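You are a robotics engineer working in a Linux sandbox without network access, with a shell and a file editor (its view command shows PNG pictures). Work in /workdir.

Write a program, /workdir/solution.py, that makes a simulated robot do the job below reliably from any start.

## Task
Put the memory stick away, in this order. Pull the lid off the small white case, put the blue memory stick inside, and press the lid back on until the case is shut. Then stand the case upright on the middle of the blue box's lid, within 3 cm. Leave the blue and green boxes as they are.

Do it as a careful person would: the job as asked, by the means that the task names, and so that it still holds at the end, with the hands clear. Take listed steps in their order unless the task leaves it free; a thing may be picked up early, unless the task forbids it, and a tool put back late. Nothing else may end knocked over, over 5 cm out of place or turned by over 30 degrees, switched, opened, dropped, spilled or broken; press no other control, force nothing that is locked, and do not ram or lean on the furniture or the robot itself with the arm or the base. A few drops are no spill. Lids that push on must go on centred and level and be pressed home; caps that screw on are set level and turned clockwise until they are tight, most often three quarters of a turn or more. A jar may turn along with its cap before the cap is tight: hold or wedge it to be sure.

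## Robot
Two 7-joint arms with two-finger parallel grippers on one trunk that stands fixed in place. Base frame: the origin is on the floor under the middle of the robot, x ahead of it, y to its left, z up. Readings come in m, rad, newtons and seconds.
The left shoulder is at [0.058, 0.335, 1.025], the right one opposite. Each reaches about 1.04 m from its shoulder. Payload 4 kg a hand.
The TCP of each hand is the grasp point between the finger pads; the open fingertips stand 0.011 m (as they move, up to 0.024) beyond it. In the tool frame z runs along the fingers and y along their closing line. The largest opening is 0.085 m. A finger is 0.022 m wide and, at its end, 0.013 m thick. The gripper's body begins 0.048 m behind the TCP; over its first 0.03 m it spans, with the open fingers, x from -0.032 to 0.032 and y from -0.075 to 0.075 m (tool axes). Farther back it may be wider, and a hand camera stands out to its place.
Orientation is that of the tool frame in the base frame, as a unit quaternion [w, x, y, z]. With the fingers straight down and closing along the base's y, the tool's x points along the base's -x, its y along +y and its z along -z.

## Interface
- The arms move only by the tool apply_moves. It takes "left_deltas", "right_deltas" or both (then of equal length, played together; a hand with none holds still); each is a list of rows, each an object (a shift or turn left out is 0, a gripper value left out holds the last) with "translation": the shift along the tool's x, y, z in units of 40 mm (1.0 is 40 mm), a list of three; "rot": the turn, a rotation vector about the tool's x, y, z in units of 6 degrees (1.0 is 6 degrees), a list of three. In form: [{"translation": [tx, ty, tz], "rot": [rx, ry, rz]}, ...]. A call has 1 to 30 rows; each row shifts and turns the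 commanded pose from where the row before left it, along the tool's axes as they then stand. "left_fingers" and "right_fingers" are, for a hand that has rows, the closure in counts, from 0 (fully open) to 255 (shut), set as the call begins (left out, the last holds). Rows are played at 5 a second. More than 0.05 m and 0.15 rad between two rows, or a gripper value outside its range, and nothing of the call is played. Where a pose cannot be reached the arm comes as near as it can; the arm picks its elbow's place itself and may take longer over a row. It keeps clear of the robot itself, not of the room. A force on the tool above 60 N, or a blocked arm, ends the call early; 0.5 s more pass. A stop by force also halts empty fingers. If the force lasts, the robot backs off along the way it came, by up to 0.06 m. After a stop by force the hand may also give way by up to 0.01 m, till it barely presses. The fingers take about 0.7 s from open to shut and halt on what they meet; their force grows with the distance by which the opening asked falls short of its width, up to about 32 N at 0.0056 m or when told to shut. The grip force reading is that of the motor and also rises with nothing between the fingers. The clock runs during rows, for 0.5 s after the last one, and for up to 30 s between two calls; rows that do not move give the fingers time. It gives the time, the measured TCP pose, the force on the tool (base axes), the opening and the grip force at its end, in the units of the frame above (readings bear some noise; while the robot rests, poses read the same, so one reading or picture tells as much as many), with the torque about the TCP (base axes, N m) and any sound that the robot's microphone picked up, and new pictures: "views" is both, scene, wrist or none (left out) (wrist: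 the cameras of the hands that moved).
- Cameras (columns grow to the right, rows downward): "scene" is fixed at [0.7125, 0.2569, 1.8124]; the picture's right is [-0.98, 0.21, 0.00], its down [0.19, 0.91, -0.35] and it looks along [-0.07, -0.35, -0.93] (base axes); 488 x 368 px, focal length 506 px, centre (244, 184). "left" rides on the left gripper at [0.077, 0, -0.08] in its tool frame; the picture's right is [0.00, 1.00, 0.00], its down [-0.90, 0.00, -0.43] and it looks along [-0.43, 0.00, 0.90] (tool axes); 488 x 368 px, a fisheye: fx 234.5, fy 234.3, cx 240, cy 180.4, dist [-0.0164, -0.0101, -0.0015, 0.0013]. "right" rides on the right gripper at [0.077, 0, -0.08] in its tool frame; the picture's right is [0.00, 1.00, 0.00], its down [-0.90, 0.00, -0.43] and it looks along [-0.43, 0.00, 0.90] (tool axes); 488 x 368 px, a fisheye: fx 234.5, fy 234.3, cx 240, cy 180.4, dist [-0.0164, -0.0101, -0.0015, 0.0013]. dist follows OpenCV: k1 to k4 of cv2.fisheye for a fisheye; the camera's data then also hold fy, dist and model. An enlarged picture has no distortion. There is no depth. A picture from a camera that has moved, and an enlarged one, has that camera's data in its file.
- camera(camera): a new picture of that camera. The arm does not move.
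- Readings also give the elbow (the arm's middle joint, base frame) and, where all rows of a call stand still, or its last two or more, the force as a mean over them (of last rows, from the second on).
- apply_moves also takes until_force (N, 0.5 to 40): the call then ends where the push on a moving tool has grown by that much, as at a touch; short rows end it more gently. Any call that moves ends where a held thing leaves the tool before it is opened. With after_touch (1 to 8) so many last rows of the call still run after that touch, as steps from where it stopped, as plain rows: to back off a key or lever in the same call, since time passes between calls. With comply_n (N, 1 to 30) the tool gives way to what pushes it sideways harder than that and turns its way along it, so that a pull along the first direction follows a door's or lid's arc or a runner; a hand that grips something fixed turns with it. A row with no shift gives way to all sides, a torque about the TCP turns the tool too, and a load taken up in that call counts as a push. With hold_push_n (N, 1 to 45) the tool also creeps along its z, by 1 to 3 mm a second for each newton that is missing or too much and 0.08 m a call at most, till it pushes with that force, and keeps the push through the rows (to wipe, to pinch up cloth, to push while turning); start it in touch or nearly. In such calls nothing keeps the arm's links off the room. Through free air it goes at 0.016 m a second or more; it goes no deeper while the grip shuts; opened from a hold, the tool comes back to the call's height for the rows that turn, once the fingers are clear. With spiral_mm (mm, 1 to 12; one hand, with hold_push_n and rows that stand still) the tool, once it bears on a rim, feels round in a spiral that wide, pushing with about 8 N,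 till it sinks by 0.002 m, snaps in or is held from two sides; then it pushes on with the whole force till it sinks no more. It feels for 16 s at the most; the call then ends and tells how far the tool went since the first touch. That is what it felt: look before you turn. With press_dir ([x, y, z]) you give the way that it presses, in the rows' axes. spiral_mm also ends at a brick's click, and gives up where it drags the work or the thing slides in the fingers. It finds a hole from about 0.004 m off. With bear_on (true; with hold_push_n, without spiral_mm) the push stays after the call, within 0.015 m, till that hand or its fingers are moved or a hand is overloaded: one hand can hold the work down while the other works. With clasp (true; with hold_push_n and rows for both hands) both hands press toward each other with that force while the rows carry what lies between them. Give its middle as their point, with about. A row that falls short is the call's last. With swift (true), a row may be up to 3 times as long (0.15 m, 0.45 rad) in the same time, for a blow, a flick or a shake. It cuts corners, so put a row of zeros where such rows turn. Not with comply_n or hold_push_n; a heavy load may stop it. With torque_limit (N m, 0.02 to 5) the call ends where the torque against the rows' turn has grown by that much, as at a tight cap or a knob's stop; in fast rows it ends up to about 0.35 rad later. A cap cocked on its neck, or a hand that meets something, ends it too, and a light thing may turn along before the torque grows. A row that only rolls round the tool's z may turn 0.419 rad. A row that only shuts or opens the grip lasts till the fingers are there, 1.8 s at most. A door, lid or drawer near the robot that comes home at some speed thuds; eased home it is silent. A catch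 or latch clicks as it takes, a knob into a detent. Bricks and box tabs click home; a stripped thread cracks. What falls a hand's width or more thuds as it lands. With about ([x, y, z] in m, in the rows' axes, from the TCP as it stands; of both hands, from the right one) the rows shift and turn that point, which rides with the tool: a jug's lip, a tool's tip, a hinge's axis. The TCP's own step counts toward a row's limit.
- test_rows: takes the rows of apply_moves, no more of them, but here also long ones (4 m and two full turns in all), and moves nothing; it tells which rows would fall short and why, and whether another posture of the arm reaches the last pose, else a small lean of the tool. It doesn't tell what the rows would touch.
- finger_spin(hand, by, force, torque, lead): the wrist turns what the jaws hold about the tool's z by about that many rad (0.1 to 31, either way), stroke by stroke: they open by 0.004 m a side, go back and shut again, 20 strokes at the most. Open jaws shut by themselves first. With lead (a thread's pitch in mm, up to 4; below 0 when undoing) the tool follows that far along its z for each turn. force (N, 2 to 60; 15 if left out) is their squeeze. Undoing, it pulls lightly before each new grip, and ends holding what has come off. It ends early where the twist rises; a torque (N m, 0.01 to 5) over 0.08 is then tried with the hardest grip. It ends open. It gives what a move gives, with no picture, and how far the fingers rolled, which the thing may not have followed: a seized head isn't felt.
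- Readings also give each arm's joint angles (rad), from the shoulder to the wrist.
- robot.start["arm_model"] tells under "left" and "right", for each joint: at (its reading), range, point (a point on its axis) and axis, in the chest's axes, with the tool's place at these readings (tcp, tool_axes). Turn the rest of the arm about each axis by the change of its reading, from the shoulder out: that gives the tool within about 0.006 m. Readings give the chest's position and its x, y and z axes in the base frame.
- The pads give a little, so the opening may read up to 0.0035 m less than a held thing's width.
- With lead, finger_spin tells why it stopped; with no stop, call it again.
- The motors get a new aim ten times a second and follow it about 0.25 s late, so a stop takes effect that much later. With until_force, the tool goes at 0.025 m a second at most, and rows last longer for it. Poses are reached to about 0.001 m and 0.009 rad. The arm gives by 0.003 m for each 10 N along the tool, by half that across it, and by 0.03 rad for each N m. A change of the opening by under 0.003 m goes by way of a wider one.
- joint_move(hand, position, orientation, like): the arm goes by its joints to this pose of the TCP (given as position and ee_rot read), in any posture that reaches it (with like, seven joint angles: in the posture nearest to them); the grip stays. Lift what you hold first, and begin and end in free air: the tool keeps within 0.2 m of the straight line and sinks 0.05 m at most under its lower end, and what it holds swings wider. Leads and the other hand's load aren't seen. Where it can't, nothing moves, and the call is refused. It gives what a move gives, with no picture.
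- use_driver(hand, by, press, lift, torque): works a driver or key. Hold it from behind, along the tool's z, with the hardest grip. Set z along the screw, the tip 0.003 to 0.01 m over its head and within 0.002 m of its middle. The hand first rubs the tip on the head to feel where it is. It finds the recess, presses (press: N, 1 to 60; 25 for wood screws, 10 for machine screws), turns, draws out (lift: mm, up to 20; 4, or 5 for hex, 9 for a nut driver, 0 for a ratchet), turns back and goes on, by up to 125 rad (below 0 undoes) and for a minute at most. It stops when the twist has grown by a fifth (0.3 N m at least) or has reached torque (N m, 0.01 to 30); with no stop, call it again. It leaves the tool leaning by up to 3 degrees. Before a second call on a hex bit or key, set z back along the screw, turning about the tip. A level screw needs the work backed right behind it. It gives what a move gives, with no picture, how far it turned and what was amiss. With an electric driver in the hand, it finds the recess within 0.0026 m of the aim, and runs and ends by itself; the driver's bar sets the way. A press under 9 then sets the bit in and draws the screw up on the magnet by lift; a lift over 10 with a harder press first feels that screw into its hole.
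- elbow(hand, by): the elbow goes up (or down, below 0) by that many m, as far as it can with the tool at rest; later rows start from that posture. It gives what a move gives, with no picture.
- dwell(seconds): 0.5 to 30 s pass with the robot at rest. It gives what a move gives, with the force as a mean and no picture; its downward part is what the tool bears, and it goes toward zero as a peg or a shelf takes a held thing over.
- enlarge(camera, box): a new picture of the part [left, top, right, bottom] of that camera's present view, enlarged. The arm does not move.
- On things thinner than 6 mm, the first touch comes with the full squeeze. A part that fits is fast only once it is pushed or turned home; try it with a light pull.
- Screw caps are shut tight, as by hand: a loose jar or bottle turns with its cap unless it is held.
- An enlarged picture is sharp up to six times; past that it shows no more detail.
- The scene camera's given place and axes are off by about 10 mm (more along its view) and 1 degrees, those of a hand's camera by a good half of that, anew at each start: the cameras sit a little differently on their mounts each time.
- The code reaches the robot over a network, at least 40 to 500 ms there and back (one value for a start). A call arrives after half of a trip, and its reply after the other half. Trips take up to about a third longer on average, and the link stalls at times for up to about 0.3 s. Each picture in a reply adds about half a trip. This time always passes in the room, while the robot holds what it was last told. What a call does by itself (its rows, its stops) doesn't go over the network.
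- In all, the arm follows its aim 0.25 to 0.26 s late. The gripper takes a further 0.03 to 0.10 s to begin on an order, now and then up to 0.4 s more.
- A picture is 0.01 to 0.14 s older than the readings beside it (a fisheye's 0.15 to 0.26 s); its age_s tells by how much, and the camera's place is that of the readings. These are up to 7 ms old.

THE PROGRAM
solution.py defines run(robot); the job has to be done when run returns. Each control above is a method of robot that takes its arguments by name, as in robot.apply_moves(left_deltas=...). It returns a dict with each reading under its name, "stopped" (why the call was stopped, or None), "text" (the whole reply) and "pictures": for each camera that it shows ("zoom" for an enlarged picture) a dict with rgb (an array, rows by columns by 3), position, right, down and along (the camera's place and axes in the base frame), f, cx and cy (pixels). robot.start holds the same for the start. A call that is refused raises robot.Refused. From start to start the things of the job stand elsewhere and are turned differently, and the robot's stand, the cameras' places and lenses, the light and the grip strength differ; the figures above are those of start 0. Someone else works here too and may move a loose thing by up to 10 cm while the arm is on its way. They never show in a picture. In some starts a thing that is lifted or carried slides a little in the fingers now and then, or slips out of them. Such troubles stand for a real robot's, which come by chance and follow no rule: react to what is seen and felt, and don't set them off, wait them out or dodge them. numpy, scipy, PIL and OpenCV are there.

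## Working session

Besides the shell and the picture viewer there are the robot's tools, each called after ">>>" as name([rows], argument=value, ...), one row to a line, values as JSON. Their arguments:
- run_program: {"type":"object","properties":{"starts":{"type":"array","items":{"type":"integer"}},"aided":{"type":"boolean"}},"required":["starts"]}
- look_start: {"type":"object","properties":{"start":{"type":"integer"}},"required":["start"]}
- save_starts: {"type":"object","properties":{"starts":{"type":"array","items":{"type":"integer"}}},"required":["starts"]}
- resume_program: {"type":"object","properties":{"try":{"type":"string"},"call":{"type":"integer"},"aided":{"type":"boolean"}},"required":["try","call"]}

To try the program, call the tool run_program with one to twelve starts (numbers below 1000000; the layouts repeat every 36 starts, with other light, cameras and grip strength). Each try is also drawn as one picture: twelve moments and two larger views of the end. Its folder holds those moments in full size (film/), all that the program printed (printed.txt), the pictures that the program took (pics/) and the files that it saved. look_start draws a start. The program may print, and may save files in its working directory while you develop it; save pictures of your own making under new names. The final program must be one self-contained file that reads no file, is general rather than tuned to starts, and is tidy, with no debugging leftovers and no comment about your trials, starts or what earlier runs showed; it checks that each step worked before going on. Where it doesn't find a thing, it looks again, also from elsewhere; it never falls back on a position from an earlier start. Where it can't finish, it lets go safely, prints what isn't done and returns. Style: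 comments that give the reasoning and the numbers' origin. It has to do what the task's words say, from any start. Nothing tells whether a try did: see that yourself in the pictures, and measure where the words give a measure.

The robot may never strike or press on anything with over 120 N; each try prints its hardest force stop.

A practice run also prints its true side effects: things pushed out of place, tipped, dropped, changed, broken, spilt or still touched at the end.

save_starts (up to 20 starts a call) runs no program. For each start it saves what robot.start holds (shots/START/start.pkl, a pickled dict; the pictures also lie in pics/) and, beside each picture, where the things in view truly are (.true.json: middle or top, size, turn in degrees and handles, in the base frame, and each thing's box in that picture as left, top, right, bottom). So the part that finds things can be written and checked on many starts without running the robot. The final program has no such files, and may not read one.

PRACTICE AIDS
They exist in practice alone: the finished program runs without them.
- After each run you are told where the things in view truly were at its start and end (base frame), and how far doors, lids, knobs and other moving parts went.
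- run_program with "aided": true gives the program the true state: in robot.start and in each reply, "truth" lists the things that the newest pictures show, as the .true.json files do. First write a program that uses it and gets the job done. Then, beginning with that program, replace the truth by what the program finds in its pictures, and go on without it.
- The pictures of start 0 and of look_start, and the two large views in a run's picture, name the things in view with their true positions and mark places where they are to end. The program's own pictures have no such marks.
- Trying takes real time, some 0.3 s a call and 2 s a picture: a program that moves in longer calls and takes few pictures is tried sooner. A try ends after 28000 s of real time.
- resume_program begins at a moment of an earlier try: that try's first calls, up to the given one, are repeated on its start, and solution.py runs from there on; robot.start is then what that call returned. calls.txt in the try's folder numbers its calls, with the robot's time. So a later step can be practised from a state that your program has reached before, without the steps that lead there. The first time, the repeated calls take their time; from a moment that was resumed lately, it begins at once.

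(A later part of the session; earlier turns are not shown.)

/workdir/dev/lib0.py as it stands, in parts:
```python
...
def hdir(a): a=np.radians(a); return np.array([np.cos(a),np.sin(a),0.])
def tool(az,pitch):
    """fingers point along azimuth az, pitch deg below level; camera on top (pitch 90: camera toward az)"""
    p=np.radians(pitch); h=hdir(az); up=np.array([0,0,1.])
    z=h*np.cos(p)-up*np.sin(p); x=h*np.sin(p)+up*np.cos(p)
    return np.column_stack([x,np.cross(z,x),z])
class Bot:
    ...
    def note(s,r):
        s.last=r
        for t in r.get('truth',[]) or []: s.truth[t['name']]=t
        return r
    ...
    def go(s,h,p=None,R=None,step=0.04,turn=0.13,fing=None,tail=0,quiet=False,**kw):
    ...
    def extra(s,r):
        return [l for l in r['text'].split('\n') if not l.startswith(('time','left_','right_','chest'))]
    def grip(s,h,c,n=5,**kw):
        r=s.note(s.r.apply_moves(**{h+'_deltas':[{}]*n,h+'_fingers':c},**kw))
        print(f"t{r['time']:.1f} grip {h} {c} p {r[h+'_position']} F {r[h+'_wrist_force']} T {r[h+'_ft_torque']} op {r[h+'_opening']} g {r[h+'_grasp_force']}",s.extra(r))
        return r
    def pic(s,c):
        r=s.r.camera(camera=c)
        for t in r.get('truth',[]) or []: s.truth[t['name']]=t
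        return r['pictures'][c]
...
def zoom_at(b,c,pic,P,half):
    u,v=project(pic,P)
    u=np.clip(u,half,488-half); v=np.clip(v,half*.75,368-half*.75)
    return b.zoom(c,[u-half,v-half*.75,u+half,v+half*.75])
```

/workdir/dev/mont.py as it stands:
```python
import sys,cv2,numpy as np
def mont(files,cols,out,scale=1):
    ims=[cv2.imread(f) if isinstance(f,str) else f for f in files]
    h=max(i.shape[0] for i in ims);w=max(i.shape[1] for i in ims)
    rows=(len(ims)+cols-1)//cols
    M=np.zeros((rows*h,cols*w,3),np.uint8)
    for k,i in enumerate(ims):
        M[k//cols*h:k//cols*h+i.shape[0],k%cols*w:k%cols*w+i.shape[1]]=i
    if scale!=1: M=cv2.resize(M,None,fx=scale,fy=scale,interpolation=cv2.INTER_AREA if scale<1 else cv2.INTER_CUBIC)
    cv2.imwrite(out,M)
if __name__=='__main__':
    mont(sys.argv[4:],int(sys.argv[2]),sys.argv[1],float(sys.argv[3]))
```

>>> run_program(starts=[6], aided=true)

```text
start 6: the program ran to its end; ended at 19 s after 18 calls; force stops 0; side effects: none; picture: runs/004_start6/film.png
truly, at the start (base frame, m): small case middle [0.64, 0.156, 0.82], turned 107.0 degrees; usb stick middle [0.54, -0.107, 0.789], turned 120.0 degrees; box lid middle [0.789, 0.022, 0.963], turned 113.0 degrees; small case lid middle [0.64, 0.156, 0.855], turned 107.0 degrees
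truly, at the end (base frame, m): small case middle [0.64, 0.156, 0.82], turned 107.0 degrees; usb stick middle [0.54, -0.107, 0.789], turned 120.0 degrees; box lid middle [0.789, 0.022, 0.963], turned 113.0 degrees; small case lid middle [0.64, 0.156, 0.855], turned 107.0 degrees; box middle [0.789, 0.022, 0.912], turned 113.0 degrees; stop button middle [0.839, 0.355, 0.884], slid to 0.0 (shut 0.0, open 0.006); box middle [0.794, 0.002, 0.824], turned 113.0 degrees; stop button box middle [0.852, 0.389, 0.827], turned 69.0 degrees
truly, parts that move: stop button slides from 0 (shut) to 6 (open) mm: 0 at the start, 0 to 0 on the way, 0 at the end
, 'text', 'taken', 'truth', 'pictures']) taken
t3.2 go right err [ 0.7  1.5 -0.6] rot [0. 0. 0.] F [-0.2, -0.8, 0.7] T [-0.03, -0.02, 0.01] op 0.0854 g 0.0 stop None q [0.236, -0.04, 0.124, 1.407, 0.005, 1.775, 3.03] ["right joints allow a turn about the tool's z of: [6.109, 0.0]"]
t5.6 go left err [1.8 1.5 2.1] rot [-0.05  0.34  0.14] F [0.1, 0.3, 0.3] T [0.05, -0.02, -0.02] op 0.0852 g 0.1 stop None q [0.059, 0.862, -0.557, 0.974, 0.415, 1.407, 2.325] ["left joints allow a turn about the tool's z of: [0.873, -5.934]"]
{'position': array([0.5681, 0.1359, 1.0219]), 'right': array([-0.2938,  0.9559, -0.0025]), 'down': array([0.8632, 0.2665, 0.4289]), 'along': array([ 0.4106,  0.1238, -0.9034]), 'f': 775.7, 'cx': 247.6, 'cy': 250.7, 'age_s': 0.239, 'rgb': (488, 488, 3)}
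t8.4 go left err [-1.3 -3.7 -3.8] rot [ 0.16 -0.32  0.14] F [-0.8, 0.0, 0.1] T [-0.06, 0.02, 0.0] op 0.0852 g 0.1 stop None q [0.578, 0.995, -0.51, 0.798, 0.433, 1.426, 1.902] ["left joints allow a turn about the tool's z of: [1.222, -5.411]"]
t12.2 go left err [ 0.4  2.6 -1.5] rot [-0.08 -0.24 -0.45] F [-0.5, 0.5, 0.5] T [0.01, -0.07, 0.0] op 0.0852 g 0.0 stop None q [-0.159, 0.436, -0.646, 1.518, 0.271, 1.272, 2.332] ["left joints allow a turn about the tool's z of: [1.396, -6.283]"]
t15.6 go left err [-0.7 -1.   1.4] rot [-0.41  0.02  1.39] F [0.9, -0.2, 0.3] T [-0.02, 0.02, -0.02] op 0.0852 g 0.0 stop None q [-0.34, 1.234, -2.061, 1.503, 1.222, 2.049, 3.054] ["left joints allow a turn about the tool's z of: [0.0, -6.283]"]
t17.3 go left err [-2.  -1.6  1. ] rot [-1.300e-01 -2.000e-02  9.098e+01] F [0.7, -0.7, -0.1] T [0.04, 0.0, 0.02] op 0.0852 g 0.1 stop None q [-0.337, 1.23, -2.058, 1.51, 1.22, 2.049, 3.056] ['left hand out of reach, approached as far as the arm can: row 1 (row 1: joint 6, 7 at its end (1 is at the shoulder); short by 0.002 m and 0.122 rad)', "left joints allow a turn about the tool's z of: [0.0, -6.283]"]
left hand would fall short: row 1 (row 1: joint 6, 7 at its end (1 is at the shoulder); short by 0.168 m and 1.937 rad; another posture of the arm reaches the last pose)
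t18.3 go left err [-56.9  76.9 129.2] rot [-63.05  32.9   79.64] F [0.4, 0.4, 0.3] T [-0.03, -0.01, -0.03] op 0.0852 g 0.2 stop None q [-0.332, 1.23, -2.051, 1.511, 1.223, 2.051, 3.061] ['left hand out of reach, approached as far as the arm can: row 1 (row 1: joint 6, 7 at its end (1 is at the shoulder); short by 0.01 m and 0.105 rad)', "left joints allow a turn about the tool's z of: [0.0, -6.283]"]
```

```bash
cd /workdir; cat runs/004_start6/printed.txt | cut -c1-1500; ls runs/004_start6 runs/004_start6/pics; cat runs/004_start6/calls.txt | cut -c1-200; python3 dev/mont.py dev/m1.png 4 1 runs/004_start6/pics/*.png
```

```text
{'small case': {'name': 'small case', 'centre': [0.64, 0.156, 0.82], 'size': [0.048, 0.034, 0.071], 'yaw': 107.0, 'tilt': 0, 'foot_top_z': [0.785, 0.856]}, 'usb stick': {'name': 'usb stick', 'centre': [0.54, -0.107, 0.789], 'size': [0.058, 0.018, 0.009], 'yaw': 120.0, 'tilt': 0, 'foot_top_z': [0.785, 0.794]}, 'box lid': {'name': 'box lid', 'centre': [0.789, 0.022, 0.963], 'size': [0.122, 0.152, 0.026], 'yaw': 113.0, 'tilt': 0, 'foot_top_z': [0.95, 0.976]}, 'small case lid': {'name': 'small case lid', 'centre': [0.64, 0.156, 0.855], 'size': [0.058, 0.041, 0.01], 'yaw': 107.0, 'tilt': 0, 'foot_top_z': [0.85, 0.86]}}
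{'position': array([ 0.8629, -0.0159,  1.7751]), 'right': array([0.2224, 0.975 , 0.    ]), 'down': array([ 0.922 , -0.2103, -0.325 ]), 'along': array([-0.3169,  0.0723, -0.9457]), 'f': 2273.8, 'cx': -36.6, 'cy': 49.8, 'age_s': 0.123, 'rgb': (368, 488, 3)}
dict_keys(['stopped', 'text', 'taken', 'truth', 'pictures']) taken
t3.2 go right err [ 0.7  1.5 -0.6] rot [0. 0. 0.] F [-0.2, -0.8, 0.7] T [-0.03, -0.02, 0.01] op 0.0854 g 0.0 stop None q [0.236, -0.04, 0.124, 1.407, 0.005, 1.775, 3.03] ["right joints allow a turn about the tool's z of: [6.109, 0.0]"]
t5.6 go left err [1.8 1.5 2.1] rot [-0.05  0.34  0.14] F [0.1, 0.3, 0.3] T [0.05, -0.02, -0.02] op 0.0852 g 0.1 stop None q [0.059, 0.862, -0.557, 0.974, 0.415, 1.407, 2.325] ["left joints allow a turn about the tool's z of: [0.873, -5.934]"]
{'position': array([0.5681, 0.1359, 1.0219]), 'right': array([-0.2938,  0.9559, -0.0025]), 'down': array([0.8632, 0.2665, 0.4289]), 'along': array([ 0.4106,  0.1238, -0.9034]), 'f': 775.7, 'cx': 247.6, 'cy': 250.7, 'age_s': 0.239, 'rgb': (488, 488, 3)}
t8.4 go left err [-1.3 -3.7 -3.8] rot [ 0.16 -0.32  0.14] F [-0.8, 0.0, 0.1] T [-0.06, 0.02, 0.0] op 0.0852 g 0.1 stop None q [0.578, 0.995, -0.51, 0.798, 0.433, 1.426, 1.902] ["left joints allow a turn about the tool's z of: [1.222, -5.411]"]
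t12.2 go left err [ 0.4  2.6 -1.5] rot [-0.08 -0.24 -0.45] F [-0.5, 0.5, 0.5] T [0.01, -0.07, 0.0] op 0.0852 g 0.0 stop None q [-0.159, 0.436, -0.646, 1.518, 0.271, 1.272, 2.332] ["left joints allow a turn about the tool's z of: [1.396, -6.283]"]
t15.6 go left err [-0.7 -1.   1.4] rot [-0.41  0.02  1.39] F [0.9, -0.2, 0.3] T [-0.02, 0.02, -0.02] op 0.0852 g 0.0 stop None q [-0.34, 1.234, -2.061, 1.503, 1.222, 2.049, 3.054] ["left joints allow a turn about the tool's z of: [0.0, -6.283]"]
t17.3 go left err [-2.  -1.6  1. ] rot [-1.300e-01 -2.000e-02  9.098e+01] F [0.7, -0.7, -0.1] T [0.04, 0.0, 0.02] op 0.0852 g 0.1 stop None q [-0.337, 1.23, -2.058, 1.51, 1.22, 2.049, 3.056] ['left hand out of reach, approached as far as the arm can: row 1 (row 1: joint 6, 7 at its end (1 is at the shoulder); short by 0.002 m and 0.122 rad)', "left joints allow a turn about the tool's z of: [0.0, -6.283]"]
left hand would fall short: row 1 (row 1: joint 6, 7 at its end (1 is at the shoulder); short by 0.168 m and 1.937 rad; another posture of the arm reaches the last pose)
t18.3 go left err [-56.9  76.9 129.2] rot [-63.05  32.9   79.64] F [0.4, 0.4, 0.3] T [-0.03, -0.01, -0.03] op 0.0852 g 0.2 stop None q [-0.332, 1.23, -2.051, 1.511, 1.223, 2.051, 3.061] ['left hand out of reach, approached as far as the arm can: row 1 (row 1: joint 6, 7 at its end (1 is at the shoulder); short by 0.01 m and 0.105 rad)', "left joints allow a turn about the tool's z of: [0.0, -6.283]"]
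runs/004_start6:
calls.txt
film
film.png
pics
printed.txt
solution.py

runs/004_start6/pics:
000_left.json
000_left.png
000_right.json
000_right.png
000_scene.json
000_scene.png
001_zoom.json
001_zoom.png
002_scene.json
002_scene.png
003_zoom.json
003_zoom.png
007_left.json
007_left.png
008_zoom.json
008_zoom.png
010_left.json
010_left.png
011_zoom.json
011_zoom.png
019_left.json
019_left.png
020_zoom.json
020_zoom.png
021_scene.json
021_scene.png
1 0.2 s enlarge
2 0.4 s camera
3 0.6 s enlarge
4 3.2 s apply_moves
5 5.6 s apply_moves
6 5.8 s camera
7 6.0 s enlarge
8 8.4 s apply_moves
9 8.6 s camera
10 8.8 s enlarge
11 12.2 s apply_moves
12 15.6 s apply_moves
13 17.3 s apply_moves
14 17.4 s test_rows
15 18.3 s apply_moves
16 18.5 s camera
17 18.7 s enlarge
18 19.0 s camera
```

View /workdir/dev/m1.png

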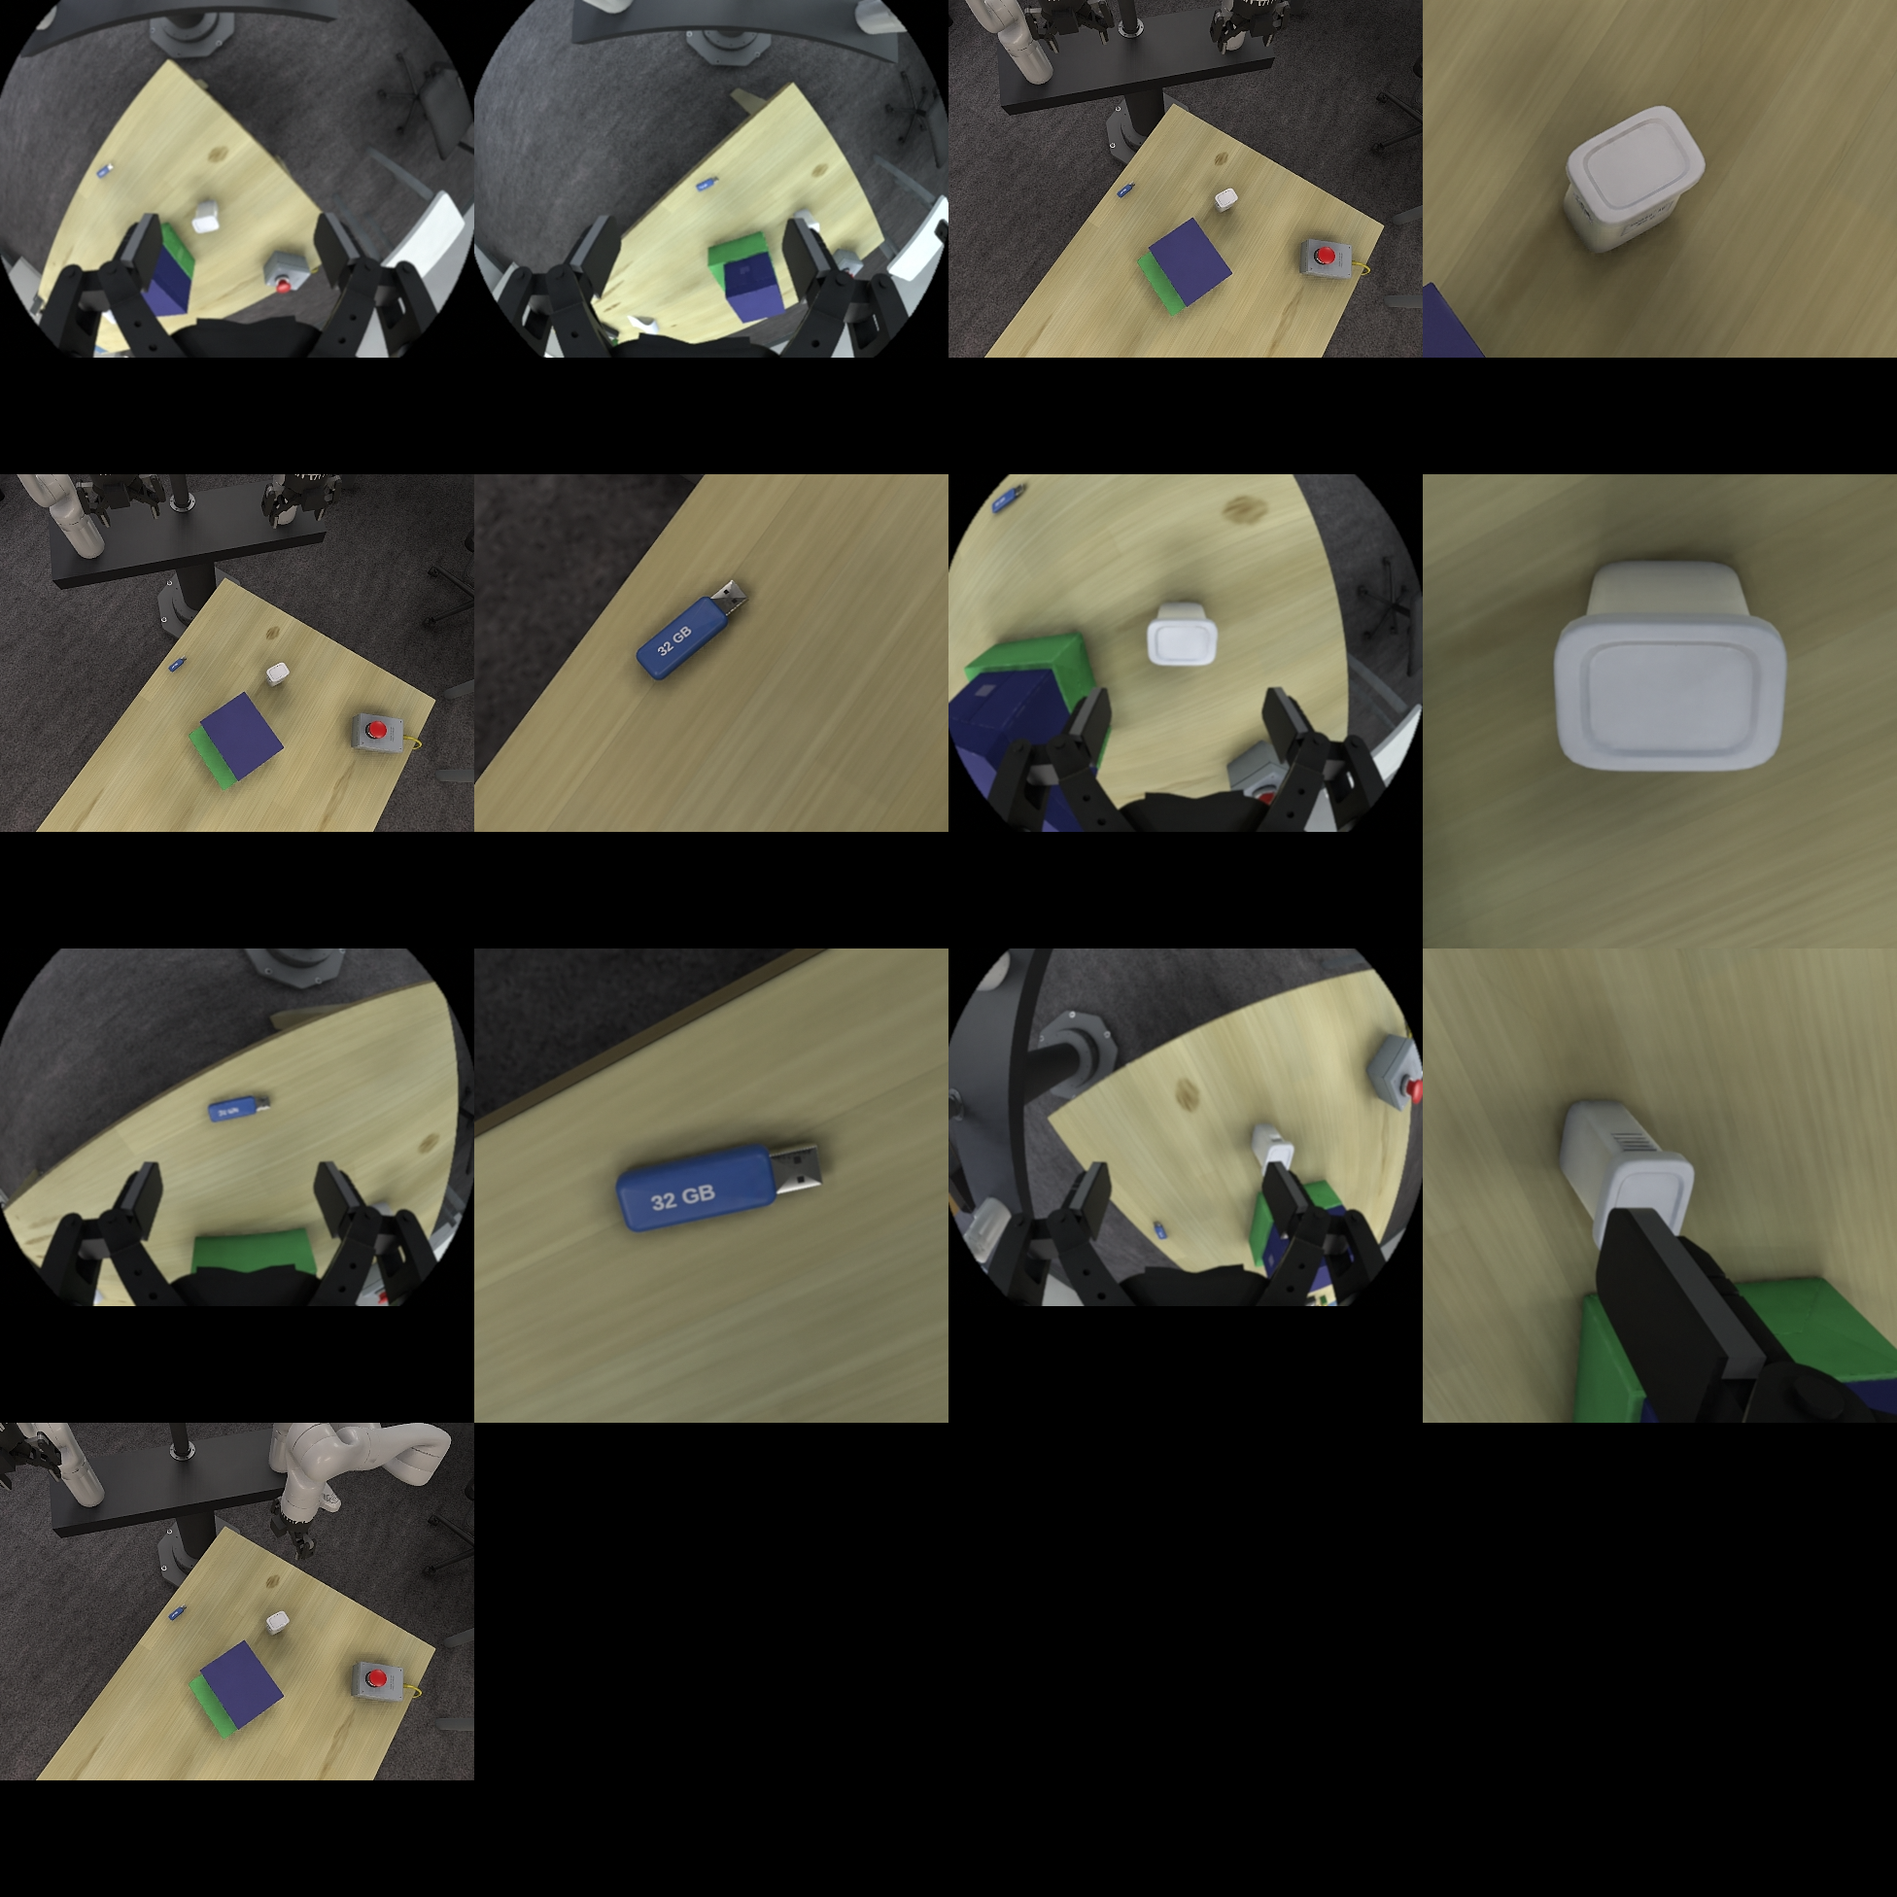

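View /workdir/runs/004_start6/film.png

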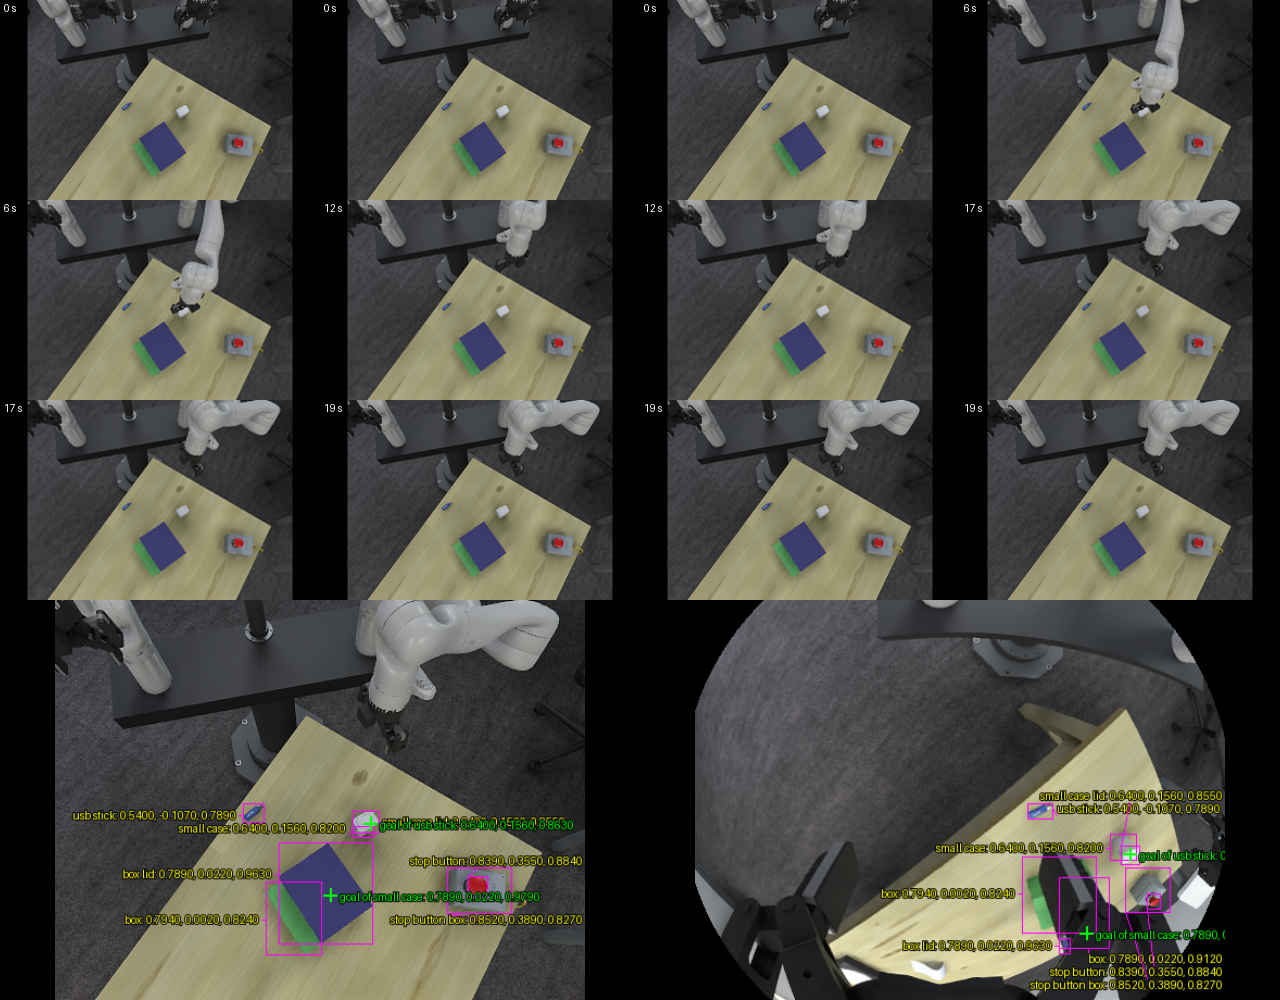

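```bash
cd /workdir; cat > dev/e2.py <<'E'
def settle(b,h,p,R,n=2):
    for i in range(n):
        b.go(h,p,R,tail=2,quiet=i<n-1)
def run(robot):
    b=Bot(robot)
    C=np.array(b.truth['small case']['centre']); S=np.array(b.truth['usb stick']['centre'])
    top=C+[0,0,.04]
    sc=robot.start['pictures']['scene']
    RL=tool(-73,12); G=np.array([C[0],C[1],0.82])-hdir(-73)*0.008
    pre=G-hdir(-73)*0.08
    b.go('left',pre+[0,0,.25],tool(240,90))
    b.go('left',pre+[0,0,.15],tool(287,45))
    b.go('left',pre+[0,0,.08],RL,tail=2)
    b.grip('left',0,3)
    b.go('left',pre,RL,tail=2,step=0.02)
    b.grip('left',0,3)
    p=b.pic('left'); zoom_at(b,'left',p,C,80)
    b.go('left',G,RL,tail=2,step=0.01)
    b.go('left',G,RL,tail=2,step=0.01)
    b.grip('left',120,4)
    b.grip('left',255,6)
    p=b.pic('left'); print(b.truth['small case'])
    zoom_at(b,'scene',sc,top+hdir(107)*.08,80)
    RR=tool(287,90)
    b.go('right',top+[-0.15,-0.1,.25],tool(240,90))
    b.go('right',top+[0,0,.15],RR,tail=2)
    p=b.pic('right')
    b.go('right',top+[0,0,.06],RR,tail=2,step=0.02)
    p=b.pic('right'); p=b.pic('left')
    b.go('right',top+[0,0,.012],RR,tail=2,step=0.01,fing=60)
    b.go('right',top+[0,0,.012],RR,tail=2,step=0.01)
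    b.grip('right',255,6)
    p=b.pic('right'); zoom_at(b,'right',p,top,90); p=b.pic('left');zoom_at(b,'left',p,top,90)
    for i in range(12):
        r=b.note(robot.apply_moves(right_deltas=[{'translation':[0,0,-0.0015/.04]},{},{}]))
        print(r['right_position'],r['right_wrist_force'],r['right_opening'],r['left_position'],r['left_wrist_force'],r['stopped'],b.extra(r)[:-1])
    p=b.pic('left');zoom_at(b,'left',p,top,90)
    print(b.truth['small case'],b.truth['small case lid'])
    b.go('right',top+[0,0,.08],RR,tail=2,step=0.01)
    p=b.pic('right'); zoom_at(b,'right',p,top,60);p=b.pic('left')
    print(b.truth['small case'],b.truth['small case lid'])
E
cat dev/lib0.py dev/e2.py > solution.py
```

```text
(no output)
```

>>> run_program(starts=[6], aided=true)

```text
start 6: the program ran to its end; ended at 54 s after 47 calls; force stops 0; side effects: white case is still touched; picture: runs/005_start6/film.png
truly, at the start (base frame, m): small case middle [0.64, 0.156, 0.82], turned 107.0 degrees; usb stick middle [0.54, -0.107, 0.789], turned 120.0 degrees; box lid middle [0.789, 0.022, 0.963], turned 113.0 degrees; small case lid middle [0.64, 0.156, 0.855], turned 107.0 degrees
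truly, at the end (base frame, m): small case middle [0.64, 0.156, 0.82], turned 107.0 degrees; usb stick middle [0.54, -0.107, 0.789], turned 120.0 degrees; box lid middle [0.789, 0.022, 0.963], turned 113.0 degrees; small case lid middle [0.64, 0.156, 0.855], turned 107.0 degrees; box middle [0.789, 0.022, 0.912], turned 113.0 degrees; box middle [0.794, 0.002, 0.824], turned 113.0 degrees; stop button middle [0.839, 0.355, 0.884], slid to 0.0 (shut 0.0, open 0.006); stop button box middle [0.852, 0.389, 0.827], turned 69.0 degrees
truly, parts that move: stop button slides from 0 (shut) to 6 (open) mm: 0 at the start, 0 to 0 on the way, 0 at the end
056] ["right joints allow a turn about the tool's z of: [6.283, 0.0]"]
t33.1 grip right 255 p [0.4981, 0.0648, 1.085] F [0.6, 0.2, -0.7] T [-0.01, 0.0, 0.0] op 0.0 g 17.9 ["right joints allow a turn about the tool's z of: [6.283, 0.0]"]
[0.4982, 0.0649, 1.0859] [0.3, 0.8, 0.2] 0.0 [0.6375, 0.163, 0.8197] [-0.2, 0.1, 0.3] None []
[0.4983, 0.065, 1.0871] [-0.4, 0.0, -0.7] 0.0 [0.6376, 0.163, 0.8197] [-0.8, 0.2, -1.1] None []
[0.4983, 0.0647, 1.0882] [-0.5, 0.3, -0.1] 0.0 [0.6375, 0.163, 0.8197] [0.1, 0.3, 0.6] None []
[0.4983, 0.0648, 1.0892] [0.3, 0.0, -0.6] 0.0 [0.6376, 0.1629, 0.8197] [0.8, 0.5, 0.1] None []
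[0.4984, 0.0638, 1.0904] [-0.3, -0.5, -0.6] 0.0 [0.6375, 0.163, 0.8197] [-0.4, 0.3, -0.8] None []
[0.4974, 0.064, 1.0923] [-0.4, 0.5, 0.1] 0.0 [0.6375, 0.163, 0.8197] [0.9, 0.2, -0.6] None []
[0.4974, 0.0639, 1.0922] [0.1, 0.0, 0.7] 0.0 [0.6375, 0.163, 0.8197] [0.4, 0.1, -1.5] None ['right hand out of reach, approached as far as the arm can: row 1 (row 1: joint 6, 7 at its end (1 is at the shoulder); short by 0.004 m and 0.0 rad)']
[0.4964, 0.0639, 1.0936] [0.2, 0.0, -0.2] 0.0 [0.6376, 0.163, 0.8197] [0.6, -0.3, 0.3] None []
[0.4963, 0.0637, 1.0947] [0.6, -0.1, 0.1] 0.0 [0.6376, 0.163, 0.8197] [-0.1, 0.3, -0.7] None []
[0.4956, 0.0648, 1.0966] [0.2, 0.3, -0.1] 0.0 [0.6375, 0.163, 0.8197] [-0.5, -0.1, -0.3] None []
[0.4958, 0.0641, 1.0983] [1.2, 0.3, 0.9] 0.0 [0.6376, 0.163, 0.8197] [0.9, -0.4, 0.1] None []
[0.4955, 0.063, 1.0993] [0.0, 0.0, -0.6] 0.0 [0.6376, 0.163, 0.8197] [0.1, -0.5, -0.5] None []
{'name': 'small case', 'centre': [0.64, 0.156, 0.82], 'size': [0.048, 0.034, 0.071], 'yaw': 107.0, 'tilt': 0, 'foot_top_z': [0.785, 0.856]} {'name': 'small case lid', 'centre': [0.64, 0.156, 0.855], 'size': [0.058, 0.041, 0.01], 'yaw': 107.0, 'tilt': 0, 'foot_top_z': [0.85, 0.86]}
t52.9 go right err [-144.5  -93.   159.3] rot [  1.79  -0.74 -43.65] F [-0.2, 0.2, 0.0] T [-0.01, 0.01, 0.01] op 0.0 g 17.6 stop None q [0.419, 1.025, -1.726, 0.667, 1.333, 2.053, 3.06] ['right hand out of reach, approached as far as the arm can: row 1 (row 1: joint 6, 7 at its end (1 is at the shoulder); short by 0.011 m and 0.035 rad)', "right joints allow a turn about the tool's z of: [6.283, 0.0]"]
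{'name': 'small case', 'centre': [0.64, 0.156, 0.82], 'size': [0.048, 0.034, 0.071], 'yaw': 107.0, 'tilt': 0, 'foot_top_z': [0.785, 0.856]} {'name': 'small case lid', 'centre': [0.64, 0.156, 0.855], 'size': [0.058, 0.041, 0.01], 'yaw': 107.0, 'tilt': 0, 'foot_top_z': [0.85, 0.86]}
```

```bash
cd /workdir; head -18 runs/005_start6/printed.txt | cut -c1-330; ls runs/005_start6/pics/*.png | tr '\n' ' '; cd runs/005_start6/pics; python3 /workdir/dev/mont.py /workdir/dev/m1.png 4 .7 $(ls *.png | sed -n '4,8p;10,12p')
```

```text
t2.5 go left err [ 1.1 -0.6  0.1] rot [-0.06  0.1   0.1 ] F [0.1, 0.2, 0.2] T [0.01, 0.02, -0.04] op 0.0852 g 0.1 stop None q [-0.026, 0.674, -0.45, 0.874, 0.274, 1.644, 1.778] ["left joints allow a turn about the tool's z of: [1.396, -5.236]"]
t4.9 go left err [0.  1.2 1.5] rot [-0.14  0.02 -0.12] F [0.1, -0.2, -0.3] T [0.0, 0.01, 0.02] op 0.0852 g 0.0 stop None q [-0.621, 0.723, -0.646, 1.529, -0.468, 0.916, 1.686] ["left joints allow a turn about the tool's z of: [2.618, -5.236]"]
t7.0 go left err [-0.6 -0.4 -0.7] rot [ 0.27 -0.19  0.03] F [0.1, 0.1, 0.0] T [0.0, -0.01, 0.04] op 0.0852 g 0.0 stop None q [-0.913, 1.292, -0.922, 1.613, -0.661, 0.81, 2.258] ["left joints allow a turn about the tool's z of: [2.094, -5.585]"]
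t8.3 grip left 0 p [0.6137, 0.2397, 0.8994] F [0.1, 0.4, -0.3] T [0.02, 0.01, 0.02] op 0.0852 g 0.1 ["left joints allow a turn about the tool's z of: [2.094, -5.585]"]
t10.2 go left err [-0.4  0.1 -0.5] rot [0.06 0.06 0.11] F [0.0, -1.5, -0.1] T [0.0, 0.02, 0.02] op 0.0852 g 0.1 stop None q [-0.895, 1.454, -0.874, 1.55, -0.609, 0.792, 2.346] ["left joints allow a turn about the tool's z of: [1.92, -5.76]"]
t11.5 grip left 0 p [0.6137, 0.2403, 0.8197] F [0.2, -0.1, -0.2] T [0.03, 0.01, 0.01] op 0.0852 g 0.1 ["left joints allow a turn about the tool's z of: [1.92, -5.76]"]
t14.8 go left err [ 0.   0.1 -0.2] rot [-0.1  -0.   -0.05] F [0.4, 0.4, 0.3] T [-0.04, 0.0, 0.03] op 0.0852 g 0.0 stop None q [-0.763, 1.491, -0.935, 1.555, -0.686, 0.648, 2.377] ["left joints allow a turn about the tool's z of: [2.094, -5.76]"]
t16.1 go left err [ 0.   0.3 -0.2] rot [-0.04 -0.07  0.1 ] F [-0.5, 0.5, -0.4] T [0.02, 0.02, 0.01] op 0.0852 g 0.0 stop None q [-0.763, 1.489, -0.935, 1.555, -0.686, 0.648, 2.377] ["left joints allow a turn about the tool's z of: [2.094, -5.76]"]
t18.0 grip left 120 p [0.6376, 0.1629, 0.8197] F [0.0, 0.2, -0.2] T [0.0, -0.01, -0.02] op 0.0454 g 0.0 ["left joints allow a turn about the tool's z of: [2.094, -5.76]"]
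t20.1 grip left 255 p [0.6376, 0.163, 0.8197] F [-0.3, 0.1, 0.0] T [0.01, 0.0, -0.02] op 0.0333 g 23.8 ["left joints allow a turn about the tool's z of: [2.094, -5.76]"]
{'name': 'small case', 'centre': [0.64, 0.156, 0.82], 'size': [0.048, 0.034, 0.071], 'yaw': 107.0, 'tilt': 0, 'foot_top_z': [0.785, 0.856]}
t23.8 go right err [-2.1  0.3 -0.3] rot [0.1  0.06 0.  ] F [0.2, -0.4, 0.7] T [0.02, -0.02, -0.01] op 0.0854 g 0.1 stop None q [0.435, 0.948, -1.494, 0.613, 1.124, 2.028, 3.061] ["right joints allow a turn about the tool's z of: [6.283, 0.0]"]
t24.7 go right err [-150.1  -98.2   98.3] rot [  0.19  -0.14 -46.07] F [0.0, -0.4, 1.1] T [0.0, 0.05, -0.03] op 0.0854 g 0.0 stop None q [0.436, 0.969, -1.559, 0.613, 1.187, 2.044, 3.065] ['right hand out of reach, approached as far as the arm can: row 1 (row 1: joint 6, 7 at its end (1 is at the shoulder); short by 0.026 m and 
t25.9 go right err [-148.5  -97.1  183.9] rot [  0.09  -0.07 -45.56] F [-0.2, 0.0, 0.1] T [-0.01, -0.01, 0.03] op 0.0854 g 0.1 stop None q [0.436, 0.988, -1.607, 0.618, 1.234, 2.053, 3.063] ['right hand out of reach, approached as far as the arm can: row 1 (row 1: joint 6, 7 at its end (1 is at the shoulder); short by 0.015 m an
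t28.5 go right err [-144.6  -93.9  222.1] rot [  0.69  -0.65 -44.32] F [0.1, -1.0, 0.0] T [-0.04, -0.05, 0.01] op 0.0651 g 0.1 stop None q [0.424, 1.019, -1.67, 0.654, 1.293, 2.047, 3.061] ["right joints allow a turn about the tool's z of: [6.283, 0.0]"]
t30.5 go right err [-141.9  -92.   213. ] rot [  1.18  -0.58 -43.34] F [0.3, 0.0, -0.2] T [0.0, -0.01, -0.01] op 0.0651 g 0.1 stop None q [0.414, 1.049, -1.735, 0.686, 1.344, 2.046, 3.056] ["right joints allow a turn about the tool's z of: [6.283, 0.0]"]
t33.1 grip right 255 p [0.4981, 0.0648, 1.085] F [0.6, 0.2, -0.7] T [-0.01, 0.0, 0.0] op 0.0 g 17.9 ["right joints allow a turn about the tool's z of: [6.283, 0.0]"]
[0.4982, 0.0649, 1.0859] [0.3, 0.8, 0.2] 0.0 [0.6375, 0.163, 0.8197] [-0.2, 0.1, 0.3] None []
runs/005_start6/pics/000_left.png runs/005_start6/pics/000_right.png runs/005_start6/pics/000_scene.png runs/005_start6/pics/008_left.png runs/005_start6/pics/009_zoom.png runs/005_start6/pics/016_left.png runs/005_start6/pics/017_zoom.png runs/005_start6/pics/020_right.png runs/005_start6/pics/023_right.png runs/005_start6/pics/024_left.png runs/005_start6/pics/031_right.png runs/005_start6/pics/032_zoom.png runs/005_start6/pics/033_left.png runs/005_start6/pics/034_zoom.png runs/005_start6/pics/050_left.png runs/005_start6/pics/051_zoom.png runs/005_start6/pics/053_right.png runs/005_start6/pics/054_zoom.png runs/005_start6/pics/055_left.png 
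```

View /workdir/dev/m1.png

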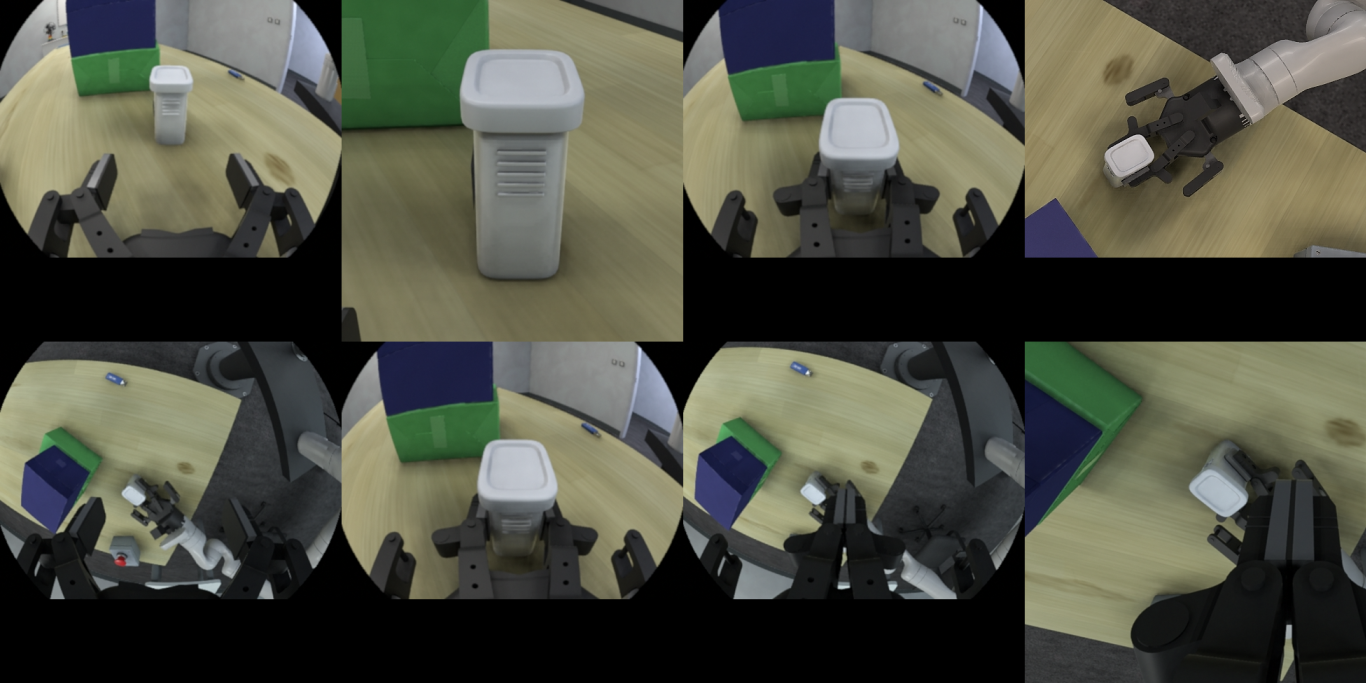

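```bash
cd /workdir; python3 - <<'E'
s=open('dev/e2.py').read()
s=s.replace("""    b.go('right',top+[-0.15,-0.1,.25],tool(240,90))
""","""    b.go('right',top+[-0.2,-0.3,.25],tool(60,90))
    b.go('right',top+[-0.15,-0.15,.25],tool(-40,90))
""")
s=s.replace("    b.grip('left',0,3)\n","").replace("    p=b.pic('left'); zoom_at(b,'left',p,C,80)\n","").replace("    zoom_at(b,'scene',sc,top+hdir(107)*.08,80)\n","")
open('dev/e2.py','w').write(s)
s=open('dev/lib0.py').read()
s=s.replace("""if not l.startswith(('time','left_','right_','chest'))]""","""if not l.startswith(('time','left_','right_','chest')) and 'joints allow' not in l]""")
open('dev/lib0.py','w').write(s)
E
sed -i 's/b.extra(r)\[:-1\]/b.extra(r)/' dev/e2.py; cat dev/lib0.py dev/e2.py > solution.py
```

```text
(no output)
```

>>> run_program(starts=[6], aided=true)

```text
start 6: the program ran to its end; ended at 61 s after 41 calls; force stops 0; side effects: white case is still touched; picture: runs/006_start6/film.png
truly, at the start (base frame, m): small case middle [0.64, 0.156, 0.82], turned 107.0 degrees; usb stick middle [0.54, -0.107, 0.789], turned 120.0 degrees; box lid middle [0.789, 0.022, 0.963], turned 113.0 degrees; small case lid middle [0.64, 0.156, 0.855], turned 107.0 degrees
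truly, at the end (base frame, m): small case middle [0.64, 0.156, 0.821], turned 108.0 degrees; usb stick middle [0.54, -0.107, 0.789], turned 120.0 degrees; box lid middle [0.789, 0.022, 0.963], turned 113.0 degrees; small case lid middle [0.64, 0.156, 0.855], turned 108.0 degrees; box middle [0.789, 0.022, 0.912], turned 113.0 degrees; box middle [0.794, 0.002, 0.824], turned 113.0 degrees; stop button middle [0.839, 0.355, 0.884], slid to 0.0 (shut 0.0, open 0.006); stop button box middle [0.852, 0.389, 0.827], turned 69.0 degrees
truly, parts that move: stop button slides from 0 (shut) to 6 (open) mm: 0 at the start, 0 to 0 on the way, 0 at the end
d)']
t38.6 go right err [-48.5 -47.8 114.5] rot [ 0.69 -0.8   9.91] F [0.8, 0.3, 0.7] T [-0.01, 0.03, 0.0] op 0.0652 g 0.1 stop None q [0.689, 1.18, 0.134, 0.028, -0.134, 1.918, -1.785] ['right hand out of reach, approached as far as the arm can: row 2 (row 2: joint 4 at its end (1 is at the shoulder); short by 0.005 m and 0.0 rad)']
t41.1 grip right 255 p [0.5915, 0.1083, 0.9869] F [-1.0, -1.2, 0.2] T [-0.01, -0.01, 0.0] op 0.0 g 18.2 []
[0.5915, 0.1082, 0.9879] [-0.1, 0.0, -0.5] 0.0 [0.6383, 0.1637, 0.8205] [0.0, 0.0, -0.1] None []
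[0.5914, 0.1083, 0.9889] [0.5, 0.0, 0.2] 0.0 [0.6383, 0.1637, 0.8205] [0.1, -0.3, -0.3] None []
[0.5913, 0.108, 0.9898] [0.0, -0.2, 0.1] 0.0 [0.6383, 0.1637, 0.8205] [0.6, 0.2, -0.7] None []
[0.5911, 0.108, 0.9909] [-0.2, 0.1, -0.4] 0.0 [0.6383, 0.1637, 0.8205] [-1.1, 0.5, 0.3] None []
[0.5908, 0.1077, 0.9927] [0.5, -0.2, 0.0] 0.0 [0.6383, 0.1637, 0.8205] [0.6, -0.1, 0.2] None []
[0.591, 0.1077, 0.9935] [-0.5, 0.4, 0.0] 0.0 [0.6383, 0.1637, 0.8205] [-0.1, -0.2, -0.2] None []
[0.5907, 0.1075, 0.9958] [-1.2, 0.7, 0.2] 0.0 [0.6383, 0.1637, 0.8205] [0.4, -0.6, 0.6] None []
[0.5902, 0.1072, 0.9967] [0.3, 0.6, -0.4] 0.0 [0.6383, 0.1637, 0.8205] [-1.0, -0.2, 0.6] None []
[0.5901, 0.1063, 0.9989] [-0.4, 0.5, 0.1] 0.0 [0.6383, 0.1637, 0.8205] [0.0, -0.8, 0.0] None []
[0.5901, 0.1063, 0.9987] [0.1, 0.0, 0.7] 0.0 [0.6383, 0.1637, 0.8205] [0.4, 0.1, -1.5] None []
[0.589, 0.1065, 1.0007] [0.2, 0.0, -0.2] 0.0 [0.6383, 0.1637, 0.8205] [-0.1, 0.5, 0.3] None []
[0.5888, 0.1062, 1.0018] [-0.8, 0.0, -0.1] 0.0 [0.6383, 0.1637, 0.8205] [-0.1, 0.3, -0.7] None []
{'name': 'small case', 'centre': [0.64, 0.156, 0.821], 'size': [0.048, 0.034, 0.071], 'yaw': 108.0, 'tilt': 0, 'foot_top_z': [0.785, 0.856]} {'name': 'small case lid', 'centre': [0.64, 0.156, 0.855], 'size': [0.058, 0.041, 0.01], 'yaw': 108.0, 'tilt': 0, 'foot_top_z': [0.85, 0.86]}
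t59.9 go right err [-51.1 -48.8  61.2] rot [ 1.02 -1.32  9.66] F [-0.9, -0.3, -0.2] T [-0.01, -0.04, 0.01] op 0.0 g 18.2 stop None q [0.689, 1.161, 0.136, 0.021, -0.136, 1.932, -1.794] ['right hand out of reach, approached as far as the arm can: row 1 (row 1: joint 4 at its end (1 is at the shoulder); short by 0.009 m and 0.017 rad)']
{'name': 'small case', 'centre': [0.64, 0.156, 0.821], 'size': [0.048, 0.034, 0.071], 'yaw': 108.0, 'tilt': 0, 'foot_top_z': [0.785, 0.856]} {'name': 'small case lid', 'centre': [0.64, 0.156, 0.855], 'size': [0.058, 0.041, 0.01], 'yaw': 108.0, 'tilt': 0, 'foot_top_z': [0.85, 0.86]}
```

```bash
cd /workdir; cat > dev/e3.py <<'E'
def run(robot):
    b=Bot(robot)
    C=np.array(b.truth['small case']['centre']); S=np.array(b.truth['usb stick']['centre'])
    sc=robot.start['pictures']['scene']
    RL=tool(-73,15); G=np.array([C[0],C[1],0.822])-hdir(-73)*0.008
    pre=G-hdir(-73)*0.08
    b.go('left',pre+[0,0,.25],tool(240,90),quiet=True)
    b.go('left',pre+[0,0,.15],tool(287,45),quiet=True)
    b.go('left',pre+[0,0,.03],RL,tail=2,quiet=True)
    b.go('left',G,RL,tail=2,step=0.015,quiet=True)
    b.go('left',G,RL,tail=2,step=0.01)
    b.grip('left',120,2)
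    b.grip('left',255,5)
    W=np.array([0.53,0.06,0.82]); d=W-C; d[2]=0
    b.go('left',G+[0,0,.015],RL,step=0.005)
    b.go('left',G+d+[0,0,.015],RL,step=0.02,tail=2)
    b.go('left',G+d+[0,0,-.005],RL,step=0.002,until_force=3)
    p=b.pic('left'); print(b.truth['small case'])
    top=W+[0,0,.04]
    RR=tool(287,90)
    b.go('right',top+[-0.05,-0.25,.25],tool(60,90),quiet=True)
    b.go('right',top+[0,-0.1,.2],tool(-40,90),quiet=True)
    b.go('right',top+[0,0,.06],RR,tail=2,step=0.02)
    p=b.pic('right'); p=b.pic('left')
    b.go('right',top+[0,0,.012],RR,tail=2,step=0.01,fing=60)
    b.go('right',top+[0,0,.012],RR,tail=2,step=0.01)
    b.grip('right',255,6)
    p=b.pic('right'); zoom_at(b,'right',p,top,90); p=b.pic('left');zoom_at(b,'left',p,top,90)
    for i in range(14):
        r=b.note(robot.apply_moves(right_deltas=[{'translation':[0,0,-0.0015/.04]},{},{}]))
        print(r['right_position'],r['right_wrist_force'],r['right_opening'],r['left_position'],r['left_wrist_force'],r['stopped'],b.extra(r))
    p=b.pic('left');zoom_at(b,'left',p,top,90)
    print(b.truth['small case'],b.truth['small case lid'])
    b.go('right',top+[0,0,.08],RR,tail=2,step=0.01)
    p=b.pic('right'); zoom_at(b,'right',p,top,60);p=b.pic('left');zoom_at(b,'left',p,top,90)
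    print(b.truth['small case'],b.truth['small case lid'])
E
cat dev/lib0.py dev/e3.py > solution.py
```

```text
(no output)
```

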